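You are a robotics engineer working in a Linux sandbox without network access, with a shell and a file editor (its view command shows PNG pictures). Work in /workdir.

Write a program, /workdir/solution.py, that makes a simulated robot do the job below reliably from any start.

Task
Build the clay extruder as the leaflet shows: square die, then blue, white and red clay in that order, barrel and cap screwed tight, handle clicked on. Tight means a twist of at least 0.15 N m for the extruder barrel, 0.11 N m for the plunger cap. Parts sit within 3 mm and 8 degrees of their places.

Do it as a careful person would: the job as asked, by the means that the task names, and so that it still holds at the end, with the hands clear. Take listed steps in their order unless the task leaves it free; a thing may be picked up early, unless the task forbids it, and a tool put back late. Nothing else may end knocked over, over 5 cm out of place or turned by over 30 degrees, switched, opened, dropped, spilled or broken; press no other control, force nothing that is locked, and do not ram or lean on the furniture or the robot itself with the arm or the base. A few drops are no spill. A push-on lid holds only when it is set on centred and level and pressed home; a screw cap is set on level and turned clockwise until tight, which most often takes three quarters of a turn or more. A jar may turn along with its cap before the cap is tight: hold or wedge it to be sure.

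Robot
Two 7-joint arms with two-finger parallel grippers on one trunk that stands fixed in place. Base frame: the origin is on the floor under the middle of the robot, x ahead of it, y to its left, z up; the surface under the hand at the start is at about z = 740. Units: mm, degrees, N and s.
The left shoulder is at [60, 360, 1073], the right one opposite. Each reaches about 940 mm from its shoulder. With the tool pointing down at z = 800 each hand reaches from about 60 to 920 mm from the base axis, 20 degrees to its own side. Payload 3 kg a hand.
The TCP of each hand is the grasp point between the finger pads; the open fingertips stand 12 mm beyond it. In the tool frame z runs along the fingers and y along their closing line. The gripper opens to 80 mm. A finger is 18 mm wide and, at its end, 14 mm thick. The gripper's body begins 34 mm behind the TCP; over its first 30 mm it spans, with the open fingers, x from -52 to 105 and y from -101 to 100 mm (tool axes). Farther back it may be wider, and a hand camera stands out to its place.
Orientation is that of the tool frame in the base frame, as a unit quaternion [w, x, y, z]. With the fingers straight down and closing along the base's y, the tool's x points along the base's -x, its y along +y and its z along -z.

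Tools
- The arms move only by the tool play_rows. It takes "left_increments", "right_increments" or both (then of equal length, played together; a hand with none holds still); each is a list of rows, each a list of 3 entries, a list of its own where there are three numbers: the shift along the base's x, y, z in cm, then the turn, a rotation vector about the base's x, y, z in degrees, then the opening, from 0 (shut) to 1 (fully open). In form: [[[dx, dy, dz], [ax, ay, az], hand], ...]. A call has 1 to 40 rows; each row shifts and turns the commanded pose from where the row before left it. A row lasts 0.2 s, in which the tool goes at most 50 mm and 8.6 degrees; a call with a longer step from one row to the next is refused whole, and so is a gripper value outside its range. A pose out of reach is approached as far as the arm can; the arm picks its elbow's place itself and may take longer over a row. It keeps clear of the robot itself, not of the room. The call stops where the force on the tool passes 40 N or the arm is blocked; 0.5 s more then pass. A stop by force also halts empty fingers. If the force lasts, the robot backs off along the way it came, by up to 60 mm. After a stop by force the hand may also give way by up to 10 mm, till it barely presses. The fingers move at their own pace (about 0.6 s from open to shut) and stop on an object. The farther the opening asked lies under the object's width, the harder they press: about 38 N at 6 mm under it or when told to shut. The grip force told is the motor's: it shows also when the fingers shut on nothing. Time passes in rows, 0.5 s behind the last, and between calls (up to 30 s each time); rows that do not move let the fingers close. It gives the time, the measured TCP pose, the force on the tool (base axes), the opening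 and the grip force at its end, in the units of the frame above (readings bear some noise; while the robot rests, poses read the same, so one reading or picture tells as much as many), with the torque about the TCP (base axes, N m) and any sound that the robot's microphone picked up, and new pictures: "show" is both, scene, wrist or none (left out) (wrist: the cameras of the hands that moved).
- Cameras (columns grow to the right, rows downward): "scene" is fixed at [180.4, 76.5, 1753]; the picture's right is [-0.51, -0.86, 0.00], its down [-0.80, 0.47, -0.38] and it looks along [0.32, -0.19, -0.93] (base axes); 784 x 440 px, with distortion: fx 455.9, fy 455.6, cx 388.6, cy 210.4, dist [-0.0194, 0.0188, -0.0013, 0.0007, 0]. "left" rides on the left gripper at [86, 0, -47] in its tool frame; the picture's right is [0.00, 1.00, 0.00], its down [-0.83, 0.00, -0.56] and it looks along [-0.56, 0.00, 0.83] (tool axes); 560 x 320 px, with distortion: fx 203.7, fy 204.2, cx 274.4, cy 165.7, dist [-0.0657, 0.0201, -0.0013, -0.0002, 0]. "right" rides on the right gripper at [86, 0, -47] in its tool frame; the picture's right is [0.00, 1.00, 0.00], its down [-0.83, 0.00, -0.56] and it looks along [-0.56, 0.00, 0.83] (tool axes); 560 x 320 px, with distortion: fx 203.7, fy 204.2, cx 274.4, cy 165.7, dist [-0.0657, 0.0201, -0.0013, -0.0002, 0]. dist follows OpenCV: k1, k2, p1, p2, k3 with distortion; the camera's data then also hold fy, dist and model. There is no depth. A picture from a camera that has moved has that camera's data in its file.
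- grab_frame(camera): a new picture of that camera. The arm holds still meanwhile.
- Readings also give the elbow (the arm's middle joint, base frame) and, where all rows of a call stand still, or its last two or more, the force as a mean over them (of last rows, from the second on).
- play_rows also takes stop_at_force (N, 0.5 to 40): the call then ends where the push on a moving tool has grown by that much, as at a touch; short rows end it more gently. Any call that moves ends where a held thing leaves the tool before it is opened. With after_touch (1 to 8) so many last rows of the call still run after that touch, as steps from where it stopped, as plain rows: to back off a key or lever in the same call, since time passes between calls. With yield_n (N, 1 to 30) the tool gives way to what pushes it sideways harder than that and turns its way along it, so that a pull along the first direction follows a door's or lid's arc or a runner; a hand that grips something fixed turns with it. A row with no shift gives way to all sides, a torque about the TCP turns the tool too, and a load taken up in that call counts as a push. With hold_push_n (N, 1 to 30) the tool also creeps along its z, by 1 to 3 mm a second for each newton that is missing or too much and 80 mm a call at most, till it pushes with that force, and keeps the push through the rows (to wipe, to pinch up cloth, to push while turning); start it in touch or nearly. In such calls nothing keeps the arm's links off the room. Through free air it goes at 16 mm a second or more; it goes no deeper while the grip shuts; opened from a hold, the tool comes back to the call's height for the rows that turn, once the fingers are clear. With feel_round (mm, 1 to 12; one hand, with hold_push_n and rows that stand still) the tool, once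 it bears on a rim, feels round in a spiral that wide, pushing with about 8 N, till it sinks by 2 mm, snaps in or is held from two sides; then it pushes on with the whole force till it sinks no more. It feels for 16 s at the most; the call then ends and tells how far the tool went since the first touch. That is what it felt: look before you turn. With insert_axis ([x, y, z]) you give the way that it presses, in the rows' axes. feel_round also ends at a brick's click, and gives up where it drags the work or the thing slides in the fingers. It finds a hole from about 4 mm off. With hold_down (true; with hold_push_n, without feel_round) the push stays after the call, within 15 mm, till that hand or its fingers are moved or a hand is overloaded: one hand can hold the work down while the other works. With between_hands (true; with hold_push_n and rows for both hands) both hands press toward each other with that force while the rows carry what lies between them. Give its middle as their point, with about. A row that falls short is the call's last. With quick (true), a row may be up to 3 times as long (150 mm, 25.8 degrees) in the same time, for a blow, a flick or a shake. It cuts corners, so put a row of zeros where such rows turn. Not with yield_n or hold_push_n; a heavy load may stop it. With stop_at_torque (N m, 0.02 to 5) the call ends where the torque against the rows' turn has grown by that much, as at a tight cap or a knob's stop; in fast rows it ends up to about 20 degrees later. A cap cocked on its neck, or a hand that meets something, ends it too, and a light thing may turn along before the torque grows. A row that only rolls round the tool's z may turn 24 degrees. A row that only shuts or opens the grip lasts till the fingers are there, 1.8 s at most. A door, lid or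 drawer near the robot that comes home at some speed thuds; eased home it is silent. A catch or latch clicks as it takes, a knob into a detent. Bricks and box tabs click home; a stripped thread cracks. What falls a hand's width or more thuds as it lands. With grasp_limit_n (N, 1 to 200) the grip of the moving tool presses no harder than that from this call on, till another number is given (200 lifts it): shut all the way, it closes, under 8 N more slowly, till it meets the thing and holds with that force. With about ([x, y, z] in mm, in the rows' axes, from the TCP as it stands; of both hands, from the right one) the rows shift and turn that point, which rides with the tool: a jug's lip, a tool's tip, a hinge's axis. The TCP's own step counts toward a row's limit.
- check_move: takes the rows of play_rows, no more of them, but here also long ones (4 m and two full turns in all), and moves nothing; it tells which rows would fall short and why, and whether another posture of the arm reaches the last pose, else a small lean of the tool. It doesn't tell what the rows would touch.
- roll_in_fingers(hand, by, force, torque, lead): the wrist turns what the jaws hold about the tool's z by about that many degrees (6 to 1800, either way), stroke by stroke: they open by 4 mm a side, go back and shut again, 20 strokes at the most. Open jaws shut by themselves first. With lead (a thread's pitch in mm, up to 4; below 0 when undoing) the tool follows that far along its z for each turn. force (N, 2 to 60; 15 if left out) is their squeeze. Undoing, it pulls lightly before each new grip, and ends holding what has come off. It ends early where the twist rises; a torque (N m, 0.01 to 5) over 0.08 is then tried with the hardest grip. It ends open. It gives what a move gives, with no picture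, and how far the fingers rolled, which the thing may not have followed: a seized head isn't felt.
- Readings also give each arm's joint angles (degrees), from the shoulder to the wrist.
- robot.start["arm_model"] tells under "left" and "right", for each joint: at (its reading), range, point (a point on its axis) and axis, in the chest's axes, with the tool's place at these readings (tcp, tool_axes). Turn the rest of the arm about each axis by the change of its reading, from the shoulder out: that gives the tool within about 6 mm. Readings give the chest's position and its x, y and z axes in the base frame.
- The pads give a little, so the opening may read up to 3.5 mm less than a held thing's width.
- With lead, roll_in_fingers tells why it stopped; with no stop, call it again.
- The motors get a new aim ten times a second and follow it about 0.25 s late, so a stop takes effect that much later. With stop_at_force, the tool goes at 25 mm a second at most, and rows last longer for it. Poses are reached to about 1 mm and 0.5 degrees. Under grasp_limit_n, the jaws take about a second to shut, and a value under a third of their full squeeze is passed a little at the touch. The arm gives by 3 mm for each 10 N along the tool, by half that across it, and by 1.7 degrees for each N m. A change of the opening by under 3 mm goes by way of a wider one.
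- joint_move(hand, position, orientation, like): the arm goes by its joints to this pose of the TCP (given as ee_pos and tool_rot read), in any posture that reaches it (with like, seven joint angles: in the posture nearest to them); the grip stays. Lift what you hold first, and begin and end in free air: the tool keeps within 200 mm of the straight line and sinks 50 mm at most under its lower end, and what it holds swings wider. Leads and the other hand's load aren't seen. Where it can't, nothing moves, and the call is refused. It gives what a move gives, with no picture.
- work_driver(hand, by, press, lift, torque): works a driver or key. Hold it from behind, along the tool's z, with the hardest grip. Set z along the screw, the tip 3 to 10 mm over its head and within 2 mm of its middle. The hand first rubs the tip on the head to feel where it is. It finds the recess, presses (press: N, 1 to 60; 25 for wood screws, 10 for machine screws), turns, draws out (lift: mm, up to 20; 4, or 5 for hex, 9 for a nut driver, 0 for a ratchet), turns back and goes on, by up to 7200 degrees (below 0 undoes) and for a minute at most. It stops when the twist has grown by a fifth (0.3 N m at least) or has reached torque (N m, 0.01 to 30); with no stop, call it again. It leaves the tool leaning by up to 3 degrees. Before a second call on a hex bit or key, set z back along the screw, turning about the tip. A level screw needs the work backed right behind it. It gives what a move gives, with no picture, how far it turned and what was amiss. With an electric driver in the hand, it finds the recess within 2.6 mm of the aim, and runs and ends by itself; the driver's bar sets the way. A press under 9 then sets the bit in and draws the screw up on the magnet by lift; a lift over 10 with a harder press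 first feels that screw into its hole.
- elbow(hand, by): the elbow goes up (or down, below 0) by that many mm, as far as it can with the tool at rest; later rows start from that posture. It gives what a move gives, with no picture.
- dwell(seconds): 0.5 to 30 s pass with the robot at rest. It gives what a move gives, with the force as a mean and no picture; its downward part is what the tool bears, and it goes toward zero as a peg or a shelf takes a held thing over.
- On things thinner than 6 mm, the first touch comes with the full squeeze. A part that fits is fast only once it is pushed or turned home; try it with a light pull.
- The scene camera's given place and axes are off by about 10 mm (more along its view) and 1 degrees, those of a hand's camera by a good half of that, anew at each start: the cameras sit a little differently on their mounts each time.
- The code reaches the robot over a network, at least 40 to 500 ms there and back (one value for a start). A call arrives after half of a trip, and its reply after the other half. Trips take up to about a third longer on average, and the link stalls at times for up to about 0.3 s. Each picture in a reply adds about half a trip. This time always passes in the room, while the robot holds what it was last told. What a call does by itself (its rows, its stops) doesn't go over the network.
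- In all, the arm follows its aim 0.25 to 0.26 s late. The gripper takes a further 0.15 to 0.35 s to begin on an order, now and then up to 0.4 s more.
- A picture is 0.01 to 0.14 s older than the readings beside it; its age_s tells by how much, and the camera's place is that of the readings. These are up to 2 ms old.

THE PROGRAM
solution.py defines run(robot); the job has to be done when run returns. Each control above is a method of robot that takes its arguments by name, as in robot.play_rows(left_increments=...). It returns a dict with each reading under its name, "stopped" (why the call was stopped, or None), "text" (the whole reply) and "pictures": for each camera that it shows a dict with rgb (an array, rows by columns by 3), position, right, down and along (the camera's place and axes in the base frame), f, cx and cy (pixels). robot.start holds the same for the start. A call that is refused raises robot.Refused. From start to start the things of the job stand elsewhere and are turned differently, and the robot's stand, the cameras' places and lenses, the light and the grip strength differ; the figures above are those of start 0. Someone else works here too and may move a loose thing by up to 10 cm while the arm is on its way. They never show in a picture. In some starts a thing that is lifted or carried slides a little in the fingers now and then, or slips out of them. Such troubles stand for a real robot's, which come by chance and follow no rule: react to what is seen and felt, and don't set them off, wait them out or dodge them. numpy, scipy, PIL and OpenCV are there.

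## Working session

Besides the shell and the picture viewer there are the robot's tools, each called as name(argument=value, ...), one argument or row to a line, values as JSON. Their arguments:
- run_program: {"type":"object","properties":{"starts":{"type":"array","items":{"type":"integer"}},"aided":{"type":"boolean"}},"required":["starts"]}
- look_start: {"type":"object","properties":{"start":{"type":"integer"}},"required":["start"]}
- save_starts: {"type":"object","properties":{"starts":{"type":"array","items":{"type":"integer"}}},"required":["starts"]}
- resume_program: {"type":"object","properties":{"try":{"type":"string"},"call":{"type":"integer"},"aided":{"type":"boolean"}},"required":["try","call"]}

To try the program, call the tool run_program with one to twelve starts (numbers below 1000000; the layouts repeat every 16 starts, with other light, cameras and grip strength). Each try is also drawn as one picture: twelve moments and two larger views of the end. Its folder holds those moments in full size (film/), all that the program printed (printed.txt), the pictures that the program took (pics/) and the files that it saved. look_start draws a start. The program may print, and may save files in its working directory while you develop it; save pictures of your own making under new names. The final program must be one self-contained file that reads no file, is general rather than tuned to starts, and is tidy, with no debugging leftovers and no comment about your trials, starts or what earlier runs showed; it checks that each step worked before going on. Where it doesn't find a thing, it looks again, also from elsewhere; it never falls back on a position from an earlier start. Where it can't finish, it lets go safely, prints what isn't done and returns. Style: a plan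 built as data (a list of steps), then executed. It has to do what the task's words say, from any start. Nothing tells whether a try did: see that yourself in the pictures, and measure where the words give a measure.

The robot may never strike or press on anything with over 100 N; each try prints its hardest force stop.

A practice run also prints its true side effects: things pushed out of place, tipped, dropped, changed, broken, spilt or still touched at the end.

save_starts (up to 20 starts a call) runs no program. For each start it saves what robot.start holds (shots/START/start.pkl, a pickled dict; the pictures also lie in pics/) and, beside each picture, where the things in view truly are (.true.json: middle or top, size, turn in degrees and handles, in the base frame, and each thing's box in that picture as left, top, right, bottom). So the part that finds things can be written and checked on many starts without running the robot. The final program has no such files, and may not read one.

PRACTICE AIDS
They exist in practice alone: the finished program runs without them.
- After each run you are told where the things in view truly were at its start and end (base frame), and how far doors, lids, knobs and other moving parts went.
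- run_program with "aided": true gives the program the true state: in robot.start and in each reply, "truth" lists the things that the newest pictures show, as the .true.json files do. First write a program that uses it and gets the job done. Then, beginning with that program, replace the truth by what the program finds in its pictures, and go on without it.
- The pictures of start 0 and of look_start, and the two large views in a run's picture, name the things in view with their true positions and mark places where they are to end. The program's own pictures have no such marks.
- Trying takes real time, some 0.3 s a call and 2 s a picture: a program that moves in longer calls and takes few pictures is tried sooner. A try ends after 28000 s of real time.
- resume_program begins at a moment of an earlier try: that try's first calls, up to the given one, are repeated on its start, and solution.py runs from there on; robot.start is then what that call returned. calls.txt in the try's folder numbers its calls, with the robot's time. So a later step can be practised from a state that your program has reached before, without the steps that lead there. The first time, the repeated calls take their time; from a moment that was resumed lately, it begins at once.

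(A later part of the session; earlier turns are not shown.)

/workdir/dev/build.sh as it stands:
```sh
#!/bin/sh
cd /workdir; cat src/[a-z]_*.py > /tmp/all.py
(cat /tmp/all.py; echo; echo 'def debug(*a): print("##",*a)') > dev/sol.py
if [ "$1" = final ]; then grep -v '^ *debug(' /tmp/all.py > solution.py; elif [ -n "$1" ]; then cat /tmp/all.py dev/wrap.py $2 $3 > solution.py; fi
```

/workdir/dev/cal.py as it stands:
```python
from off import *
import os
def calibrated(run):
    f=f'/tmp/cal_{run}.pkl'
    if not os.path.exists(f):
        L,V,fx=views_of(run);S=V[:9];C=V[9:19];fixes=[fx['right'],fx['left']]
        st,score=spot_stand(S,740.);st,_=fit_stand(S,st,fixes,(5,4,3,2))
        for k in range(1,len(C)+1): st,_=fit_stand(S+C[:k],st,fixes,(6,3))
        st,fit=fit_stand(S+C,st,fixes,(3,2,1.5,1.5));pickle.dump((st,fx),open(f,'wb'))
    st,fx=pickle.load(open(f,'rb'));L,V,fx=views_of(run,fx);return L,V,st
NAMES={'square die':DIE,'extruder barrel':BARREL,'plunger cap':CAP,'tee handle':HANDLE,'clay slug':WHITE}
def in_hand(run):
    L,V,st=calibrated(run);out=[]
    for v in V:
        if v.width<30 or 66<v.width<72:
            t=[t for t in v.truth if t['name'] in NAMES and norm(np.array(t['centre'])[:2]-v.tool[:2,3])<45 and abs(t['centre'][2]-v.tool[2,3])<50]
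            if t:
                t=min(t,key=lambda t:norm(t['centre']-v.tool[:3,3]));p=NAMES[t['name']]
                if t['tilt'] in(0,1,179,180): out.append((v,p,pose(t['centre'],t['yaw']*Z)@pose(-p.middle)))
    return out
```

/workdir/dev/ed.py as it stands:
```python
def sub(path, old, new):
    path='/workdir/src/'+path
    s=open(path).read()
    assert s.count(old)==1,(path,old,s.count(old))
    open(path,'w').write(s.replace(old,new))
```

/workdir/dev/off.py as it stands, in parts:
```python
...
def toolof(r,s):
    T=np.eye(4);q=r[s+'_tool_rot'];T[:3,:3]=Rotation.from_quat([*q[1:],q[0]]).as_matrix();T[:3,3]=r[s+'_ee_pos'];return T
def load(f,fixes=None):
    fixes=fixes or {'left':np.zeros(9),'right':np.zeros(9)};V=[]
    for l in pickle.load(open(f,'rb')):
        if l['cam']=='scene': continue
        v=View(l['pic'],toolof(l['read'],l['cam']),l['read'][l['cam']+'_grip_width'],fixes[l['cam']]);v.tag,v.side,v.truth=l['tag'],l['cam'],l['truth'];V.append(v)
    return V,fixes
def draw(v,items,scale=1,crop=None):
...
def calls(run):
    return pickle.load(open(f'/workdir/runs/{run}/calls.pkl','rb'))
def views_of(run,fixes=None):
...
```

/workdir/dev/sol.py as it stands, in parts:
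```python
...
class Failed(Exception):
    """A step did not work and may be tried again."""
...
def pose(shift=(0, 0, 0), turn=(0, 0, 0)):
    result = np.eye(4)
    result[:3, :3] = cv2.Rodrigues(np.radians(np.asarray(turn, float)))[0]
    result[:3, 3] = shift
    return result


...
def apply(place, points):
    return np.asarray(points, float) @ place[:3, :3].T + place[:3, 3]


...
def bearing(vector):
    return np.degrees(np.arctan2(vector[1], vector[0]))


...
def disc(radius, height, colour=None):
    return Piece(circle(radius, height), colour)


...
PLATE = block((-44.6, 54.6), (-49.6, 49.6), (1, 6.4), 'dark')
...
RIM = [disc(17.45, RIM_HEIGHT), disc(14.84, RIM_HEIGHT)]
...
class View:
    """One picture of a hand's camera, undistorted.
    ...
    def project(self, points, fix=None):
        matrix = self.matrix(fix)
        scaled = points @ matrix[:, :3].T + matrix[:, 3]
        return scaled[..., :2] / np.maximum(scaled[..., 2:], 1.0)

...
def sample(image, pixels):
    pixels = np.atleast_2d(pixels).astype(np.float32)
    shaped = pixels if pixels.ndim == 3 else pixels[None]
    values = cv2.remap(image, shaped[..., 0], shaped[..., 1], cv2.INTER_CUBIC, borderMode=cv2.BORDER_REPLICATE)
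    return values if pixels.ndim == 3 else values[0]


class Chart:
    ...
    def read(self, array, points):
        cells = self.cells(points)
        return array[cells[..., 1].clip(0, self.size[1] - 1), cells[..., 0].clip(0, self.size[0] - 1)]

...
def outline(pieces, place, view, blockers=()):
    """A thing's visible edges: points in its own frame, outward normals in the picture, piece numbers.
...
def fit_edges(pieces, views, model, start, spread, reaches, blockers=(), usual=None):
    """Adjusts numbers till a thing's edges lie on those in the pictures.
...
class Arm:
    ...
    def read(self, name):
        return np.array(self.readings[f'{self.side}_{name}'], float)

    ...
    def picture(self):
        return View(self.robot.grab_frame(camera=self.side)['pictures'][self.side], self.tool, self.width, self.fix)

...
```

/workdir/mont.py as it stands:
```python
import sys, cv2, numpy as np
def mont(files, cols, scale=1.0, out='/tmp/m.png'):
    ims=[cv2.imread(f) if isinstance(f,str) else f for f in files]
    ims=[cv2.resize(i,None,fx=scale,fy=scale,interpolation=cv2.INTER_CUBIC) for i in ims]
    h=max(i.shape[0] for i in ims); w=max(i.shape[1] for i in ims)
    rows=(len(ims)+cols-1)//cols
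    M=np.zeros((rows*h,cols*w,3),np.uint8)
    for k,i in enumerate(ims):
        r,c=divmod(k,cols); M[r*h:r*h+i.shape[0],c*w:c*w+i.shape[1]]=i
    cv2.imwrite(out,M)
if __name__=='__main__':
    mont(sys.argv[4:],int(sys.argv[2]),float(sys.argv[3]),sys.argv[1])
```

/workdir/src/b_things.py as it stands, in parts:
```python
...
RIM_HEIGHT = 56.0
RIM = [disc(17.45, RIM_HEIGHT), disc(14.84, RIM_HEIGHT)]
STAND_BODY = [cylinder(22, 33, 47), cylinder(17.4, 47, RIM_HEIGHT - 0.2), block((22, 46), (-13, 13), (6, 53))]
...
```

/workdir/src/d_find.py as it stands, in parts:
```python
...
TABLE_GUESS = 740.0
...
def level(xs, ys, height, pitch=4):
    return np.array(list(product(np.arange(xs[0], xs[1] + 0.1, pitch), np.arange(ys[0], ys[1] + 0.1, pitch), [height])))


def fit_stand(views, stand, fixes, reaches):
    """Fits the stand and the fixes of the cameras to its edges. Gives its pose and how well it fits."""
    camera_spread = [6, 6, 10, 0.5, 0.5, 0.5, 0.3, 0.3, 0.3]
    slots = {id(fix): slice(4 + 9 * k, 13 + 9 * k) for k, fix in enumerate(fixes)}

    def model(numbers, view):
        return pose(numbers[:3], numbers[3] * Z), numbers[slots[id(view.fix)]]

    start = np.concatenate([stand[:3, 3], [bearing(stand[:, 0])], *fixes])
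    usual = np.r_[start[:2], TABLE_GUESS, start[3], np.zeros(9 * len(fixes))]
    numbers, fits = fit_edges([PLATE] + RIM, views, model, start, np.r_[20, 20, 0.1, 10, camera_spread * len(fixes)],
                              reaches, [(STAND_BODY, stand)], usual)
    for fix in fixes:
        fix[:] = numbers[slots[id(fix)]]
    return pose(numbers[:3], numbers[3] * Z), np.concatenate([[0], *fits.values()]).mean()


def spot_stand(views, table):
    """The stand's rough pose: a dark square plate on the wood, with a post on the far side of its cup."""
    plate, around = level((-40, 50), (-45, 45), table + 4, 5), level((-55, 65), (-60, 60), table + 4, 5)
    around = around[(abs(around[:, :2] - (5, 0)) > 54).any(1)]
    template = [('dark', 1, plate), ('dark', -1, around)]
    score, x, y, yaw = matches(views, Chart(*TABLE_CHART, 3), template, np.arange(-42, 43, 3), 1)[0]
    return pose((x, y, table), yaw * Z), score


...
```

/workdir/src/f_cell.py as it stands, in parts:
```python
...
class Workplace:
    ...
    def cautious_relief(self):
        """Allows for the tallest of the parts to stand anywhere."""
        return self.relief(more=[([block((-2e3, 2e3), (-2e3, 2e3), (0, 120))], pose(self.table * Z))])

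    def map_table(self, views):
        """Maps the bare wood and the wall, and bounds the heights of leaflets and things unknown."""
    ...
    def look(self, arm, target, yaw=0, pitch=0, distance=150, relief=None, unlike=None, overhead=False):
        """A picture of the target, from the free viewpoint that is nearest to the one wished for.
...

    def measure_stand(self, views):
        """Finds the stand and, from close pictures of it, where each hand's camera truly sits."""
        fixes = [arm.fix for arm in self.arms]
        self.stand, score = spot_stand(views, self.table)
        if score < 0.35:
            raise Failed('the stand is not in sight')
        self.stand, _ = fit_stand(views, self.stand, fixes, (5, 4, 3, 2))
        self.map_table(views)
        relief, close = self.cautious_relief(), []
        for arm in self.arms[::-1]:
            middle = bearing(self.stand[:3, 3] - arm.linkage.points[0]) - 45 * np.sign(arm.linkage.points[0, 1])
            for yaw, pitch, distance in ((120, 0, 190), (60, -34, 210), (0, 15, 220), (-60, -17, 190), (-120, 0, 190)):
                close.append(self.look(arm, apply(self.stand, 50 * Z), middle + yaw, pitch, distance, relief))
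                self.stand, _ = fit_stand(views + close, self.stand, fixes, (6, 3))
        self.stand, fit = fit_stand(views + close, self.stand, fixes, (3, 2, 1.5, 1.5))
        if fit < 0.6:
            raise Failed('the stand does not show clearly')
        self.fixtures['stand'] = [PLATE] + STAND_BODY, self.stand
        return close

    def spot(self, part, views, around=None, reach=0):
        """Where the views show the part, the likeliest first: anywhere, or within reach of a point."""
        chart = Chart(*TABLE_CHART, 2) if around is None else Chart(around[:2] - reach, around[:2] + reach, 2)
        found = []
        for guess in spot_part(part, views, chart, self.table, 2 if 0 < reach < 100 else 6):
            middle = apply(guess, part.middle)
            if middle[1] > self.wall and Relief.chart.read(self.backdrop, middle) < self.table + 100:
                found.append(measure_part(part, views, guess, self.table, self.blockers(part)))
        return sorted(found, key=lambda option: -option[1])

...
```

```bash
cd /workdir; cd dev && cat > t4.py <<'E'
from off import *
import sys
run=sys.argv[1]
L,V,fx=views_of(run);S=V[:9];C=V[9:19];fixes=[fx['right'],fx['left']]
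np.set_printoptions(suppress=True,precision=2,linewidth=150)
st,score=spot_stand(S,740.);print('spot',st[:3,3],bearing(st[:,0]),score)
st,f=fit_stand(S,st,fixes,(5,4,3,2));print(st[:3,3],bearing(st[:,0]),f,fixes)
for k in range(1,len(C)+1):
    st,f=fit_stand(S+C[:k],st,fixes,(6,3));print(k,C[k-1].side,st[:3,3],round(bearing(st[:,0]),1),round(f,2),fx[C[k-1].side])
st,fit=fit_stand(S+C,st,fixes,(3,2,1.5,1.5));print(st[:3,3],fit,fixes)
ims=[draw(v,[([PLATE]+RIM,st)],2,380) for v in S[1:2]+S[4:5]+S[7:9]+S[3:4]+C]
cv2.imwrite('/tmp/m.png',np.vstack([np.hstack(ims[k:k+5]) for k in (0,5,10)]))
E
python t4.py 028_start73
```

```text
spot [569. -80. 740.] 0.0 0.6605528593063354
[557.12 -80.98 740.01] 0.04463044186262269 0.8047175404370424 [array([ 0.53, -9.21,  6.07,  0.45,  0.16, -0.07,  0.1 , -0.04, -0.23]), array([-5.17,  8.98,  6.15,  1.88, -0.25,  1.08, -0.1 , -0.14,  0.72])]
1 left [ 570.97 -101.4   740.03] 0.1 0.73 [-27.64   4.69   4.21  -0.29   0.05   0.35   0.89  -0.39   0.57]
2 left [ 574.82 -105.05  740.05] 0.3 0.77 [-33.81   3.67   3.64  -0.87   0.28   0.09   1.41  -0.5    0.93]
3 left [ 576.4  -107.16  740.1 ] 0.4 0.71 [-36.56   3.08   2.87  -1.13   0.4   -0.09   1.68  -0.31   1.14]
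4 left [ 577.16 -109.25  740.14] 0.4 0.63 [-38.69   1.55   1.6   -1.38   0.4   -0.15   2.14  -0.24   0.97]
5 left [ 576.72 -109.17  740.1 ] 0.3 0.63 [-38.88   0.05   2.35  -1.34   0.41  -0.01   2.03  -0.34  -0.01]
6 right [ 576.72 -109.17  740.11] 0.4 0.58 [-27.77   6.48  12.37  -0.01   0.22  -0.08   0.03   0.08  -0.25]
7 right [ 576.16 -108.67  739.96] 0.4 0.53 [-31.2    0.3   14.78  -0.26   0.6    0.08  -0.09  -0.76  -2.12]
8 right [ 576.18 -108.68  739.98] 0.4 0.52 [-31.38  -0.29  13.12  -0.34   0.61   0.09   0.38  -0.79  -2.14]
9 right [ 576.29 -108.23  739.85] 0.3 0.53 [-34.77  -4.76   4.35  -0.87   0.78   0.19   3.03  -2.25  -2.52]
10 right [ 576.07 -108.26  739.98] 0.2 0.52 [-34.3   -5.23   4.93  -0.89   0.77   0.18   2.83  -1.98  -2.6 ]
[ 575.65 -107.54  740.12] 0.4874547229072369 [array([-33.33,  -5.25,   4.04,  -1.06,   0.78,   0.22,   2.92,  -1.73,  -1.81]), array([-36.87,   1.4 ,   2.98,  -1.14,   0.47,   0.08,   1.58,  -0.12,   0.3 ])]
```

View /tmp/m.png

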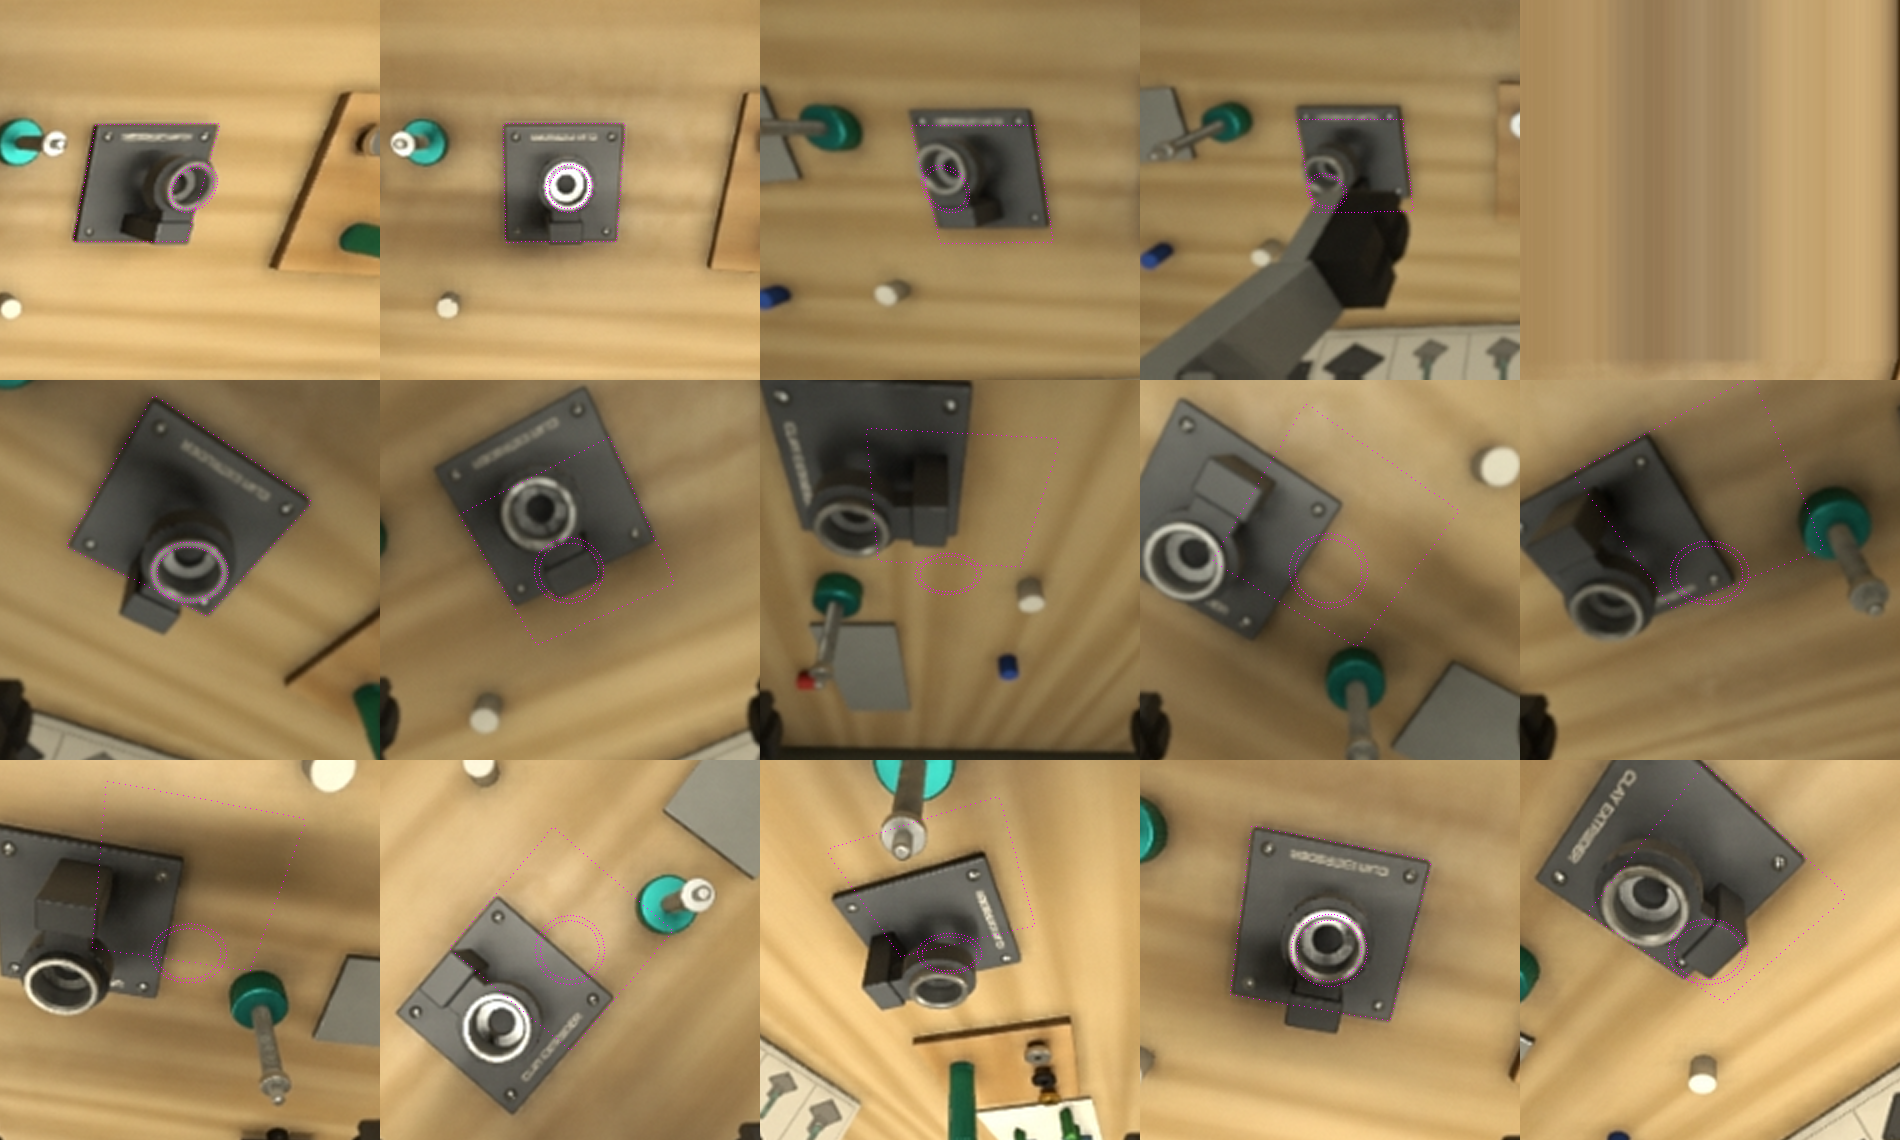

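```bash
cd /workdir/dev && cat > p26.py <<'E'
from ed import *
s=open('/workdir/src/d_find.py').read()
a=s.index('def fit_stand');b=s.index('def spot_stand')
s=s[:a]+'''def sight_stand(view, stand):
    """Points on the stand's edges, and their pixels after the shift that lays most of them on edges in the picture."""
    points, normals, _ = outline(PLATE_AND_RIM, stand, view, [(STAND_BODY, stand)])
    if len(points) < 100:
        return np.zeros((0, 3)), np.zeros((0, 2))
    pixels, shifts = view.project(apply(stand, points)), level((-30, 30), (-30, 30), 0, 1)[:, None, :2]
    outer, inner = (sample(view.lab, pixels + shifts + side * normals) for side in (1.5, -1.5))
    return points, pixels + shifts[np.minimum(norm(outer - inner, axis=2), 25).mean(1).argmax()]


def fit_stand(views, stand, fixes):
    """Fits the stand and the fixes of the cameras to its edges. Gives its pose and how well each view fits."""
    slots = {id(fix): slice(4 + 9 * k, 13 + 9 * k) for k, fix in enumerate(fixes)}
    usual = np.r_[stand[:2, 3], TABLE_GUESS, bearing(stand[:, 0]), np.zeros(9 * len(fixes))]
    spread = np.r_[20, 20, 0.1, 10, [6, 6, 10, 0.5, 0.5, 0.5, 0.3, 0.3, 0.3] * len(fixes)]
    sightings = {view: sight_stand(view, stand) for view in views}

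    def model(numbers, view):
        return pose(numbers[:3], numbers[3] * Z), numbers[slots[id(view.fix)]]

    def errors(numbers):
        result = [2 * (numbers - usual) / spread]
        for view, (points, pixels) in sightings.items():
            place, fix = model(numbers, view)
            misses = view.project(apply(place, points[::20]), fix) - pixels[::20]
            result.append((misses / np.sqrt(1 + norm(misses, axis=1, keepdims=True) / 2)).ravel())
        return np.concatenate(result)

    numbers = least_squares(errors, usual, x_scale=spread).x
    for reaches in ((3,), (2, 1.5, 1.5)):
        stand = pose(numbers[:3], numbers[3] * Z)
        numbers, fits = fit_edges(PLATE_AND_RIM, views, model, numbers, spread, reaches, [(STAND_BODY, stand)], usual)
        for fix in fixes:
            fix[:] = numbers[slots[id(fix)]]
    return pose(numbers[:3], numbers[3] * Z), {view: fit.mean() for view, fit in fits.items()}


'''+s[b:]
open('/workdir/src/d_find.py','w').write(s)
sub('b_things.py','RIM = [disc(17.45, RIM_HEIGHT), disc(14.84, RIM_HEIGHT)]','PLATE_AND_RIM = [PLATE, disc(17.45, RIM_HEIGHT), disc(14.84, RIM_HEIGHT)]')
E
python p26.py; ./build.sh; cat > t5.py <<'E'
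from off import *
import sys,glob,os
np.set_printoptions(suppress=True,precision=1,linewidth=200)
def first(run):
    f=f'/tmp/first_{run}.pkl'
    if not os.path.exists(f):
        L=calls(run);last=dict(L[0][2]);out=[]
        for n,k,r,t in L:
            if isinstance(r,tuple): continue
            if n=='grab_frame' and len(out)<19: c=k['camera'];out.append((c,r['pictures'][c],toolof(last,c),last[c+'_grip_width']))
            elif n!='check_move': last.update(r)
        pickle.dump(out,open(f,'wb'))
    fx={'left':np.zeros(9),'right':np.zeros(9)}
    return [View(p,t,w,fx[c]) for c,p,t,w in pickle.load(open(f,'rb'))],fx
if __name__=='__main__':
  for d in sorted(glob.glob('/workdir/runs/'+sys.argv[1])):
    run=d.split('/')[-1];V,fx=first(run);fixes=[fx['right'],fx['left']];t=time.time()
    s0,score=spot_stand(V[:9],740.);s1,f1=fit_stand(V[:9],s0,fixes);st,f=fit_stand(V,s1,fixes)
    print(run[:3],run[9:],s0[:2,3],round(score,2),s1[:2,3],st[:2,3],round(bearing(st[:,0]),1),'fit',' '.join('%.2f'%x for x in (min(f[v] for v in V[9:]),np.mean([f[v] for v in V[9:]]))),fixes[0][:7],fixes[1][:7],round(time.time()-t))
E
python t5.py '028*'
```

```text
028 72 [557. -77.] 0.76 [558.1 -75.5] [559.9 -79.5] 0.1 fit 0.97 0.99 [-4.  -2.1  8.3 -0.8  0.5  0.1 -0.3] [ 2.2 -0.2 -5.8  0.   0.   0.1 -0.5] 2
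028 73 [569. -80.] 0.66 [562.6 -83. ] [559.8 -80. ] 0.1 fit 0.97 0.99 [ 0.8 -7.6  5.8  0.4  0.2 -0.1  0.4] [-2.3  6.9  6.9 -0.1 -0.3  0.3 -0. ] 2
028 74 [563. -80.] 0.6 [554.1 -73.8] [560.  -79.5] 0.1 fit 0.25 0.76 [-0.8 -4.3 -2.   0.1 -0.   0.5 -0.1] [ 5.9  8.1 10.3 -0.3  0.7  0.3  0.6] 2
028 75 [ 653. -131.] 0.71 [ 652.9 -126.2] [ 659.5 -129.7] 0.0 fit 0.97 0.99 [ 1.3  2.4 10.3 -0.5  0.2 -0.  -0.7] [-0.7  2.6 12.3 -0.  -0.2  0.5 -0.2] 2
028 76 [557. -83.] 0.72 [550.9 -78.9] [560.2 -80. ] -0.0 fit 0.98 0.99 [ -3.9   6.1 -10.4   0.3   0.2   0.4   0.2] [ 6.8  1.2  6.5 -0.3 -0.1 -0.2  0.1] 2
028 77 [602. -26.] 0.67 [604.8 -29.8] [610.1 -29.9] 0.0 fit 0.97 0.99 [-5.4  4.7  0.3 -0.1 -0.1 -0.2 -0.4] [ 2.6  4.4  8.7 -0.   0.2 -0.2 -0.3] 2
028 78 [710. -35.] 0.67 [703.6 -25.6] [709.3 -29.7] 0.2 fit 0.94 0.97 [-2.2 -0.5  4.5 -0.1  1.5 -0.4 -0.5] [ 0.5 -1.1  4.8 -0.2  0.1 -0.2 -1.5] 3
028 79 [563. -80.] 0.74 [557.5 -77.2] [559.9 -80. ] 0.1 fit 0.98 0.99 [-3.2 -5.2  0.9 -0.2  0.3  0.3 -0.4] [ 7.2 -1.  -0.5  0.3 -0.  -0.2 -0.4] 2
```

```bash
cd /workdir/dev && cat > t4.py <<'E'
from t5 import *
V,fx=first(sys.argv[1]);fixes=[fx['right'],fx['left']]
s0,score=spot_stand(V[:9],740.);s1,f1=fit_stand(V[:9],s0,fixes);st,f=fit_stand(V,s1,fixes)
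print([round(f.get(v,-1),2) for v in V])
ims=[draw(v,[(PLATE_AND_RIM,st)],2,380) for v in V[1:2]+V[4:5]+V[7:9]+V[5:6]+V[9:]]
cv2.imwrite('/tmp/m.png',np.vstack([np.hstack(ims[k:k+5]) for k in (0,5,10)]))
E
python t4.py 028_start74
```

```text
[np.float64(1.0), np.float64(1.0), -1, -1, np.float64(0.98), np.float64(1.0), -1, np.float64(0.99), np.float64(0.99), np.float64(0.6), np.float64(0.45), np.float64(0.74), np.float64(0.25), np.float64(0.61), np.float64(0.97), np.float64(1.0), np.float64(0.97), np.float64(1.0), np.float64(1.0)]
```

View /tmp/m.png

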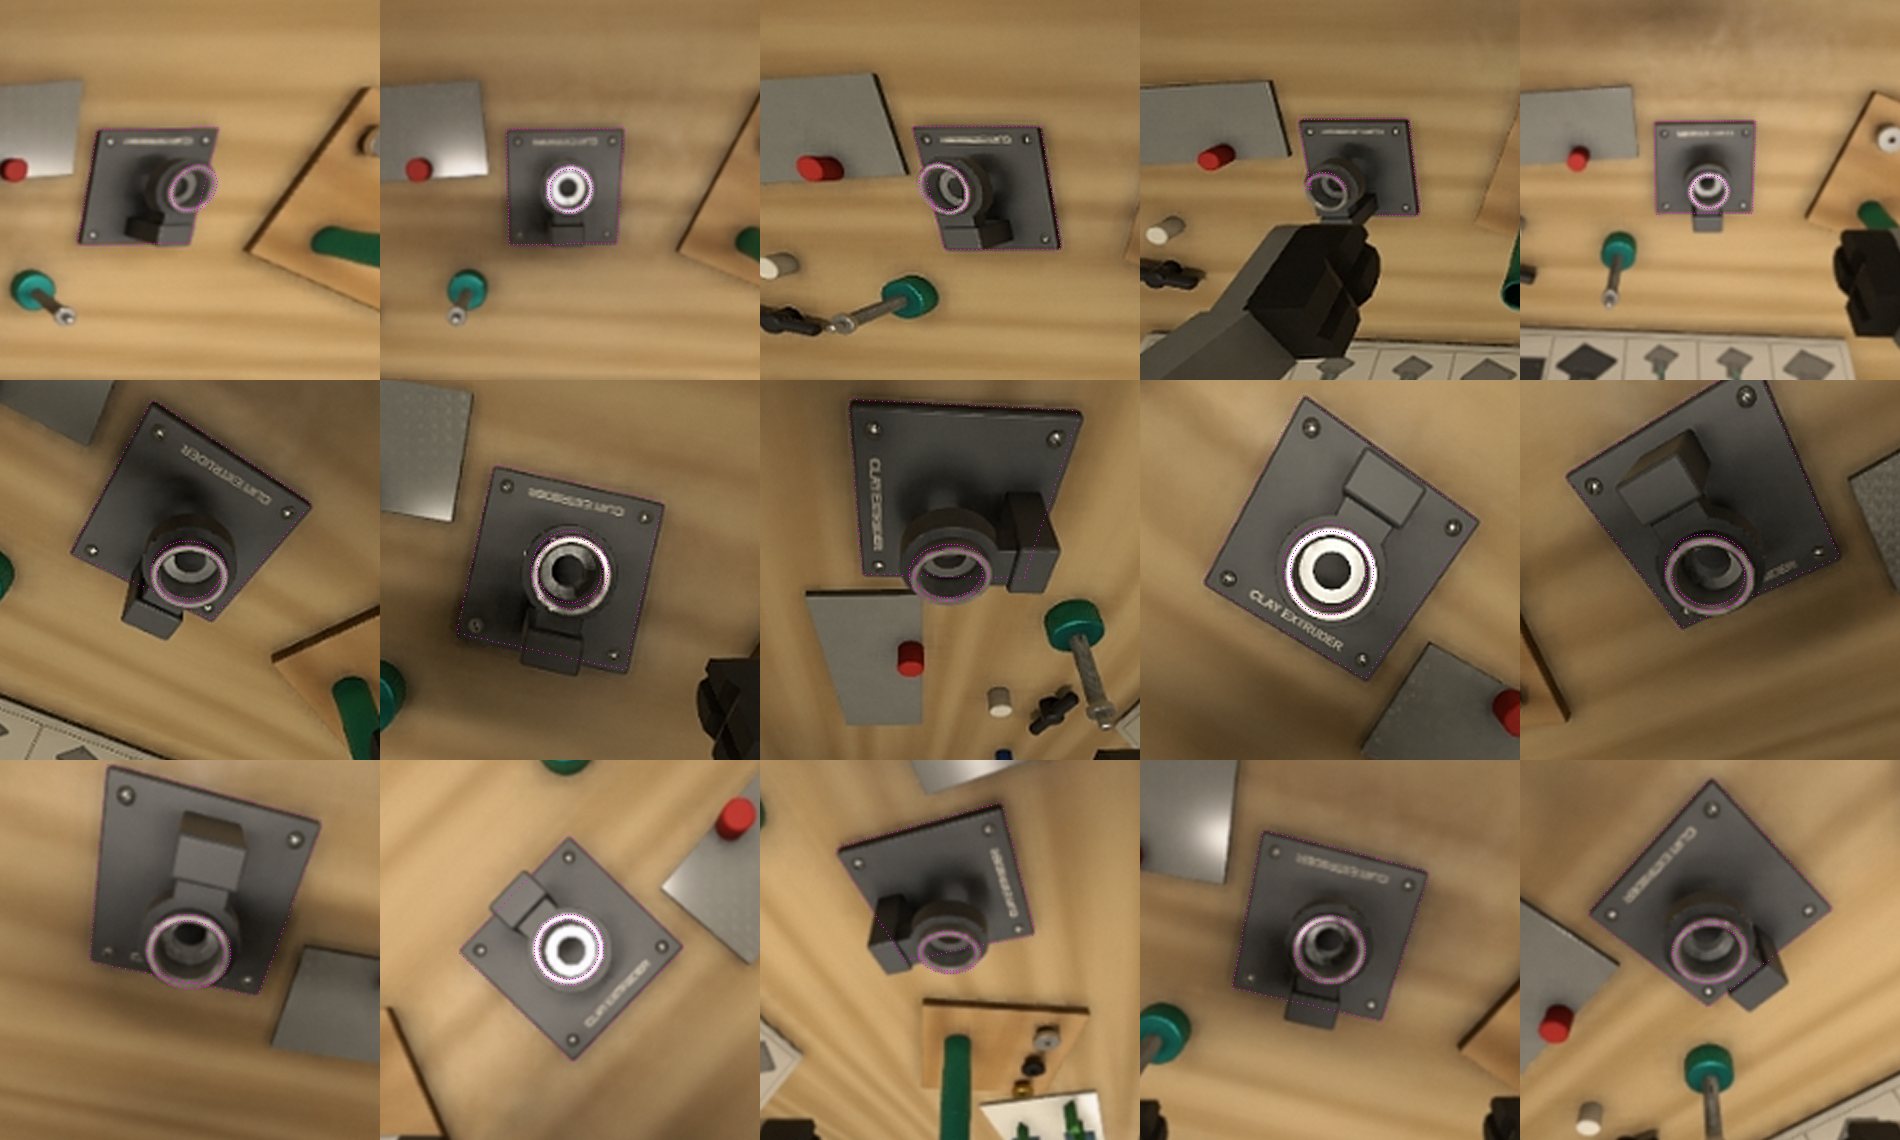

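```bash
cd /workdir/dev && cat > p26.py <<'E'
from ed import *
s=open('/workdir/src/d_find.py').read()
a=s.index('def sight_stand');b=s.index('def spot_stand')
s=s[:a]+'''def sight_stand(view, stand):
    """Points on the stand's edges, and their pixels as shifted and scaled to lie best on edges in the picture."""
    points, normals, _ = (column[::3] for column in outline(PLATE_AND_RIM, stand, view, [(STAND_BODY, stand)]))
    if len(points) < 35:
        return np.zeros((0, 3)), np.zeros((0, 2))
    pixels, shifts = view.project(apply(stand, points)), level((-25, 25), (-25, 25), 0, 1)[:, None, :2]
    tries = np.vstack([pixels + growth * (pixels - pixels.mean(0)) + shifts for growth in np.arange(-4, 5) * 0.02])
    outer, inner = (sample(view.lab, tries + side * normals) for side in (1.2, -1.2))
    return points, tries[np.minimum(norm(outer - inner, axis=2), 25).mean(1).argmax()]


def fit_stand(views, stand, fixes):
    """Fits the stand and the fixes of the cameras to its edges. Gives its pose and how well each view fits."""
    slots = {id(fix): slice(4 + 9 * k, 13 + 9 * k) for k, fix in enumerate(fixes)}
    usual = np.r_[stand[:2, 3], TABLE_GUESS, bearing(stand[:, 0]), np.zeros(9 * len(fixes))]
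    spread = np.r_[20, 20, 0.1, 10, [6, 6, 10, 0.5, 0.5, 0.5, 0.3, 0.3, 0.3] * len(fixes)]

    def model(numbers, view):
        return pose(numbers[:3], numbers[3] * Z), numbers[slots[id(view.fix)]]

    def errors(numbers):
        result = [(numbers - usual) / spread]
        for view, (points, pixels) in sightings.items():
            place, fix = model(numbers, view)
            misses = view.project(apply(place, points[::4]), fix) - pixels[::4]
            result.append((misses / np.sqrt(1 + norm(misses, axis=1, keepdims=True))).ravel())
        return np.concatenate(result)

    for _ in range(2):
        sightings = {view: sight_stand(view, stand) for view in views}
        numbers = least_squares(errors, usual, x_scale=spread).x
        numbers, fits = fit_edges(PLATE_AND_RIM, views, model, numbers, spread, (3, 2, 1.5, 1.5),
                                  [(STAND_BODY, stand)], usual)
        stand = pose(numbers[:3], numbers[3] * Z)
        for fix in fixes:
            fix[:] = numbers[slots[id(fix)]]
    return stand, {view: fit.mean() for view, fit in fits.items()}


'''+s[b:]
open('/workdir/src/d_find.py','w').write(s)
E
python p26.py; ./build.sh; time python t5.py '02[0-8]*' 2>&1 | cut -c1-170
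```

```text
020 34 [710. -35.] 0.61 [706.1 -26.4] [710.1 -29.6] 0.1 fit 0.89 0.97 [-0.3 -1.6 -1.3 -0.5  0.4 -0.9  0.1] [ 0.  -2.   3.   0.4  0.8 -0.3 -0.3] 6
020 39 [ 761. -128.] 0.64 [ 754.7 -127.3] [ 760.3 -130.3] 0.0 fit 0.97 0.99 [-0.1  4.7  3.3  0.8 -0.  -0.3 -0.5] [-5.2  1.8 -2.2  0.4 -1.   0.4 -0.2] 5
020 41 [557. -80.] 0.71 [541.6 -81.1] [560.5 -80. ] 0.0 fit 0.97 0.99 [-0.3  3.  11.4 -0.2  0.1 -0.5 -0.2] [ 4.4  1.1 -7.5 -0.1 -0.2  0.6 -0.4] 5
020 47 [560. -80.] 0.69 [550.4 -74.4] [559.8 -80.3] 0.0 fit 0.97 0.99 [-6.   0.1 -5.6  0.5  0.5  0.3 -0.1] [ 1.7  0.5  3.8 -0.5  0.2  0.3 -0.4] 5
021 33 [614. -26.] 0.59 [605.3 -25.1] [609.5 -29.8] 0.1 fit 0.92 0.95 [-1.7 -6.3 -3.1  0.1 -0.1  0.1 -0.2] [-0.4 -0.6 -9.6  0.5 -1.   0.  -1.1] 5
021 40 [557. -77.] 0.76 [547.3 -78.5] [560.1 -80.1] 0.0 fit 0.97 0.99 [-2.4  6.6 -7.8  0.5 -0.3  0.2  0.3] [ 0.5  2.7 -5.2  0.2  0.  -0.1 -0.3] 4
021 45 [605. -29.] 0.67 [605.1 -27.3] [609.4 -30. ] 0.0 fit 0.95 0.98 [ 2.5  3.6 13.4  0.3  0.5 -0.4  0.3] [-4.1  3.4  9.4  0.5 -0.3  0.6 -0.5] 5
021 46 [704. -32.] 0.56 [702.6 -28.8] [710.5 -29.4] 0.1 fit 0.97 0.99 [-1.7 -3.3 17.6 -0.4  0.6 -0.5 -0.2] [ 2.7  6.5 14.6  0.1  0.6 -0.1 -0.5] 5
022 36 [656. -80.] 0.65 [650.3 -84.1] [660.  -79.8] -0.0 fit 0.92 0.98 [-1.  -1.5  6.5 -0.2  0.3  0.1 -0.8] [ -5.1   4.3 -11.2  -0.1   0.1   0.2  -0.4] 5
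022 37 [608. -29.] 0.72 [610.5 -30.4] [609.4 -29.6] 0.0 fit 0.91 0.98 [-1.4  0.3 11.9  0.   0.2 -0.7  0.1] [ 1.2 -0.4  5.6 -0.3 -0.2  0.5 -0.8] 5
022 38 [659. -32.] 0.63 [656.  -26.4] [659.7 -29.9] 0.0 fit 0.96 0.99 [-0.6  0.  -0.  -0.1 -0.1  0.  -0.5] [-0.3  0.5  8.7  0.2  0.1  0.5 -0.4] 4
022 42 [560. -74.] 0.71 [546.2 -73.1] [560.  -79.3] 0.0 fit 0.96 0.99 [-4.2  2.8  1.7  0.1 -0.  -0.3 -0.1] [ 2.8  0.7  8.5  0.3  0.   0.5 -0.5] 4
023 43 [ 659. -134.] 0.69 [ 650.7 -132.7] [ 659.3 -129.7] 0.1 fit 0.75 0.94 [ 6.5 -1.8 13.9  0.5  0.3 -0.  -1. ] [ 4.1  4.1 -0.   0.1 -0.3 -0.2 -0. ] 6
023 44 [557. -83.] 0.76 [552.8 -78.9] [559.3 -79.8] 0.1 fit 0.98 0.99 [ 0.3  0.2 -2.8 -0.5  0.5 -0.5  0.1] [-1.6  0.3  4.   0.4  0.1 -0.4 -0.5] 5
023 46 [704. -32.] 0.56 [702.9 -28.3] [710.4 -29.4] 0.0 fit 0.96 0.99 [-2.5 -3.5 17.3 -0.6  0.7 -0.4 -0. ] [ 2.8  6.2 14.5  0.2  0.5 -0.  -0.4] 6
023 62 [707. -29.] 0.7 [701.8 -32.6] [710.2 -29.6] 0.1 fit 0.98 0.99 [-0.3  4.5  9.   0.2  0.2  0.  -0.4] [  7.3   2.1 -13.3  -0.   -0.2   0.2  -0.3] 6
024 48 [557. -77.] 0.8 [551.1 -76.6] [559.4 -80.3] 0.0 fit 0.96 0.98 [-2.8  2.6 -5.7 -0.1 -0.1  0.   0.2] [ 1.6 -2.6 -6.6  0.1 -0.2 -0.1 -0.7] 5
024 53 [608. -23.] 0.54 [604.3 -28. ] [610.2 -30.2] 0.1 fit 0.99 0.99 [-6.2  5.6 24.4  1.   0.2  0.2 -0.1] [ 2.6 -1.2  6.4  0.4  0.2 -0.5 -0.1] 6
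025 52 [659. -83.] 0.66 [651.8 -81.9] [659.9 -79.5] 0.0 fit 0.98 0.99 [-3.1 -0.1  9.2 -0.1  0.6 -0.7 -0.7] [ 4.6 -4.  11.8 -0.2 -0.4 -0.1 -0.6] 5
025 59 [ 662. -125.] 0.64 [ 658.1 -121.2] [ 660.4 -129.8] 0.0 fit 0.98 0.99 [-5.  -1.1  1.2  0.6  0.1 -0.  -0.6] [ 3.3 -1.8  9.7  0.1  0.3 -0.  -0.1] 5
026 52 [659. -83.] 0.66 [656.6 -81.4] [660.  -79.5] 0.1 fit 0.97 0.99 [-3.8 -0.3  7.9 -0.   0.6 -0.7 -0.3] [ 5.  -3.6 11.4 -0.2 -0.4 -0.1 -0.4] 5
026 59 [ 662. -125.] 0.65 [ 657.6 -123.3] [ 660.4 -129.7] 0.0 fit 0.96 0.98 [-5.7 -1.1  1.3  0.6  0.2  0.  -0.6] [ 4.1 -1.9 10.4  0.2  0.3 -0.1 -0.2] 5
027 64 [560. -83.] 0.74 [557.8 -81.5] [559.5 -80.1] 0.0 fit 0.97 0.98 [ 3.4  1.2 -3.8 -0.2 -0.  -0.   0.4] [ 1.5 -3.6  0.9  0.1 -0.   0.9 -0.6] 4
027 65 [608. -32.] 0.73 [606.2 -37.8] [610.2 -30.2] 0.1 fit 0.94 0.97 [ 2.1 -0.6 11.6  0.2  0.4 -0.  -0.4] [ 1.1 -3.3 -0.1  0.3 -0.3 -1.   0. ] 5
027 66 [707. -29.] 0.69 [705.3 -30. ] [710.2 -30. ] 0.0 fit 0.89 0.96 [-0.8  4.1  2.3 -0.2 -0.1  0.3 -0.1] [ 2.2  1.2 -1.3 -0.2 -0.   0.1 -0.3] 5
027 67 [605. -26.] 0.68 [606.9 -30.4] [609.6 -29.2] 0.0 fit 0.98 0.99 [ 0.3  5.5  6.1  0.6 -0.2  0.2 -0.4] [ 2.7 -2.1 -7.5  0.5 -0.2 -0.2 -0.6] 5
027 68 [665. -77.] 0.57 [661.6 -80.5] [660.3 -79.7] 0.0 fit 0.96 0.99 [ 2.6 -7.5 -1.  -0.1 -0.6 -0.5 -0.3] [-0.7  2.7 13.7  0.2  0.2  0.2 -0.7] 5
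027 69 [608. -26.] 0.76 [610.5 -31. ] [610.3 -30. ] 0.0 fit 0.97 0.99 [-3.5  1.4  0.6  0.5 -0.3 -0.3 -0.4] [ 1.9  3.1  9.   0.3 -0.5  0.5 -0.3] 5
027 70 [659. -32.] 0.62 [649.4 -29.4] [659.5 -29.4] 0.1 fit 0.96 0.99 [ 1.8 -0.9  8.7 -0.1  0.1 -0.5 -0.5] [ 2.1 -7.2 14.   0.5  0.2 -0.7 -0.8] 6
027 71 [ 761. -128.] 0.69 [ 752.8 -129.1] [ 760.1 -129.5] 0.0 fit 0.96 0.98 [ 0.4  0.7  3.1  0.1  0.2 -0.2 -0.4] [ 0.7 -1.9 -9.1  0.4 -0.   0.3 -0.3] 6
028 72 [557. -77.] 0.76 [554.4 -75.5] [559.9 -79.5] 0.1 fit 0.97 0.99 [-4.  -2.   8.3 -0.8  0.5  0.1 -0.3] [ 2.2 -0.2 -5.8  0.   0.   0.1 -0.5] 5
028 73 [569. -80.] 0.66 [566.5 -83. ] [559.8 -80. ] 0.1 fit 0.96 0.99 [ 0.8 -7.6  5.8  0.4  0.2 -0.1  0.4] [-2.3  6.9  6.9 -0.1 -0.3  0.3 -0. ] 5
028 74 [563. -80.] 0.6 [554.4 -76.2] [559.9 -79.7] 0.1 fit 0.95 0.98 [-0.4 -4.3 -1.5  0.1 -0.1  0.5 -0.2] [ 5.5  5.1 16.7 -0.3  0.3  0.1 -0.4] 6
028 75 [ 653. -131.] 0.71 [ 658.6 -129.1] [ 659.5 -129.7] 0.0 fit 0.96 0.99 [ 1.3  2.4 10.3 -0.5  0.2 -0.  -0.7] [-0.7  2.6 12.5 -0.  -0.2  0.5 -0.3] 6
028 76 [557. -83.] 0.72 [551.1 -72.9] [560.2 -80. ] -0.0 fit 0.98 0.99 [ -3.8   6.1 -10.4   0.3   0.2   0.4   0.2] [ 6.8  1.2  6.4 -0.3 -0.1 -0.2  0.1] 5
028 77 [602. -26.] 0.67 [604.6 -30.2] [610.1 -29.9] 0.0 fit 0.97 0.99 [-5.4  4.7  0.3 -0.1 -0.1 -0.2 -0.4] [ 2.6  4.4  8.7 -0.   0.2 -0.2 -0.3] 6
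028 78 [710. -35.] 0.67 [692.3 -28.1] [709.3 -29.7] 0.2 fit 0.94 0.97 [-2.2 -0.5  4.5 -0.1  1.5 -0.4 -0.5] [ 0.4 -1.1  4.8 -0.2  0.1 -0.2 -1.6] 6
028 79 [563. -80.] 0.74 [552.5 -81.2] [559.8 -80. ] 0.1 fit 0.97 0.99 [-3.2 -5.2  0.8 -0.2  0.3  0.3 -0.4] [ 7.2 -1.  -0.6  0.3  0.  -0.2 -0.4] 4
real	3m29.118s
user	5m12.034s
sys	0m9.968s
```

```bash
cd /workdir/dev && cat > p27.py <<'E'
from ed import *
s=open('/workdir/src/f_cell.py').read()
a=s.index('    def measure_stand');b=s.index('    def spot(self')
s=s[:a]+'''    def measure_stand(self, views):
        """Finds the stand and, from close pictures of it, where each hand's camera truly sits. Gives those pictures."""
        for arm in self.arms:
            arm.fix[:] = 0
        self.stand, score = spot_stand(views, self.table)
        if score < 0.35:
            raise Failed('the stand is not in sight')
        self.map_table(views)
        relief, cup, close = self.cautious_relief(), apply(self.stand, 50 * Z), []
        for arm in self.arms[::-1]:
            shoulder = arm.linkage.points[0]
            middle = bearing(cup - shoulder) - 45 * np.sign(shoulder[1])
            for yaw, pitch, distance in ((120, 0, 190), (60, -34, 210), (0, 15, 220), (-60, -17, 190), (-120, 0, 190)):
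                close.append(self.look(arm, cup, middle + yaw, pitch, distance, relief))
        self.stand, fits = fit_stand(views + close, self.stand, [arm.fix for arm in self.arms])
        if any(np.mean([fits.get(view, 0) for view in close if view.fix is arm.fix]) < 0.75 for arm in self.arms):
            raise Failed('the stand does not show clearly')
        self.fixtures['stand'] = [PLATE] + STAND_BODY, self.stand
        return close

'''+s[b:]
open('/workdir/src/f_cell.py','w').write(s)
E
python p27.py; ./build.sh; sed -i 's/s1,f1=fit_stand(V\[:9\],s0,fixes)/s1=s0/' t5.py t4.py
python - <<'E'
s=open('/workdir/dev/cal.py').read()
a=s.index("        st,score=spot_stand");b=s.index("    st,fx=pickle.load")
s=s[:a]+"        st,score=spot_stand(S,740.);st,fit=fit_stand(S+C,st,fixes);pickle.dump((st,fx),open(f,'wb'))\n"+s[b:]
open('/workdir/dev/cal.py','w').write(s)
E
python t5.py '02[0-8]*' 2>&1 | sed 's/.*\] \[\(.*\)\] \(.* fit [^[]*\).*/\1 \2/' | awk '{print $(NF-1),$NF}' | sort | head -5; sed -n '/STEP screw the barrel/,$p' ../runs/028_start75/out.txt | sed "s/the commanded pose[^'\"]*//" | cut -c1-260 | tail -42
```

```text
0.72 0.94
0.89 0.96
0.89 0.97
0.92 0.96
0.92 0.97
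[91] 176s play l 1  [660.1, -129.1, 897.1] F [0.4, -0.5, -0.2] Tz 0.02 w 25.2 E 171 
[92] 177s play l 1 {'stop_at_force': 4} [660.2, -129.1, 894.9] F [0.0, 0.2, -0.2] Tz -0.02 w 25.2 E 170 
[93] 178s play l 1 {'stop_at_force': 4} [660.5, -129.2, 892.3] F [0.5, -0.1, -0.2] Tz -0.02 w 25.2 E 170 
[94] 179s play l 1 {'stop_at_force': 4} [660.3, -128.8, 890.0] F [0.2, 0.0, -0.3] Tz 0.03 w 25.2 E 166 
[95] 180s play l 1 {'stop_at_force': 4} [660.1, -129.6, 888.1] F [0.8, -2.2, -0.1] Tz 0.0 w 25.2 E 168 {'stopped': "stopped in row 1 (left hand): the force on the tool changed by as much as was asked; 's line, as far along as the tool got", 'stopped in row 1 (
## feed barrel True 4.6 of 8.0 [ 0.2 -0.6]
[96] 182s play l 3 {'grasp_limit_n': 200} [660.1, -129.6, 888.2] F [-0.7, 0.2, -0.1] Tz 0.0 w 42.6 E 168 
[97] 183s play l 2  [659.9, -130.1, 917.7] F [-0.4, -0.1, -0.7] Tz 0.0 w 42.6 E 171 
[98] 186s join l 0  [419.7, 385.0, 1090.4] F [0.1, -0.6, 0.6] Tz 0.02 w 42.6 E 350 
[99] 189s join r 0  [633.4, -205.5, 927.7] F [-0.9, 0.2, -0.4] Tz -0.03 w 80.0 E -328 
[100] PIC right [('extruder', [660.0, -130.0, 845.0], -85.0, 0)]
[101] 195s join r 0  [589.6, -90.1, 926.9] F [-0.2, -0.6, 0.2] Tz 0.01 w 80.0 E -275 
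[102] PIC right []
## on stand barrel [ 0.2 -0.4  1.9] tilt 0.2 yaw -9.5 0.91
[103] 197s play r 3 {'grasp_limit_n': 200} [588.7, -90.2, 927.0] F [0.6, -0.4, 0.0] Tz -0.01 w 42.9 E -275 
[104] 202s join r 0  [659.9, -129.8, 923.8] F [-0.2, 0.5, 0.1] Tz 0.02 w 42.9 E -286 
[105] 204s play r 9 {'stop_at_force': 6} [659.1, -129.8, 883.3] F [0.1, -0.1, 0.2] Tz 0.01 w 42.9 E -282 
[106] 205s play r 1 {'stop_at_force': 4} [659.8, -130.1, 880.6] F [0.0, 0.2, -0.7] Tz -0.03 w 42.9 E -282 
[107] 206s play r 1 {'stop_at_force': 4} [659.8, -129.2, 878.8] F [0.3, -1.0, 0.1] Tz -0.01 w 42.9 E -286 
[108] 207s play r 1  [659.6, -130.2, 878.9] F [0.3, -0.4, 0.4] Tz -0.01 w 42.9 E -280 
[109] 208s play r 1  [659.8, -129.2, 878.9] F [0.6, 0.2, -0.9] Tz -0.02 w 42.9 E -284 
[110] 208s play r 1  [660.2, -130.0, 878.7] F [0.2, -1.0, -0.2] Tz -0.01 w 42.9 E -284 
[111] 209s play r 1  [659.0, -129.5, 879.1] F [-0.4, -0.1, -0.1] Tz 0.0 w 42.9 E -283 
[112] 210s play r 1  [659.1, -129.6, 878.9] F [1.0, -0.3, 0.0] Tz 0.01 w 42.9 E -283 
[113] 212s play r 3 {'grasp_limit_n': 200} [660.2, -129.7, 878.9] F [3.0, 0.1, 2.0] Tz 0.04 w 25.6 E -283 
[114] 215s play r 12 {'hold_push_n': 6, 'stop_at_torque': 0.22} [660.1, -130.0, 878.6] F [3.1, -1.7, 6.2] Tz -0.02 w 25.6 E -231 
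[115] 279s roll r 0 {'by': 1200, 'force': 15, 'torque': 0.22, 'lead': 1.5} [660.2, -129.4, 874.7] F [-0.3, 0.5, -0.5] Tz 0.05 w 39.7 E -236 {'fingers rolled': 950.0, 'strokes': 6}
## roll None 950.0 874.7
[116] 324s roll r 0 {'by': 1200, 'force': 15, 'torque': 0.22, 'lead': 1.5} [655.7, -119.9, 864.2] F [1.3, 0.4, 0.8] Tz 0.01 w 54.3 E -102 {'stopped': 'the force on the tool passed its limit at 40 N (the readings are from after the stop); ', 'fingers rolled': 2
## roll the force on the tool passed its limit at 40 N (the readings are from after the stop); 
[117] 327s play r 3 {'grasp_limit_n': 200} [655.5, -119.7, 864.3] F [-0.3, -0.7, -0.1] Tz -0.02 w 42.7 E -102 
## TROUBLE no free way for the right arm
## STEP screw the barrel in
## TROUBLE no free way for the right arm
## STEP screw the barrel in
## TROUBLE no free way for the right arm
## STEP screw the barrel in
## TROUBLE no free way for the right arm
## STEP screw the barrel in
## TROUBLE no free way for the right arm
## STEP screw the barrel in
## TROUBLE no free way for the right arm
```

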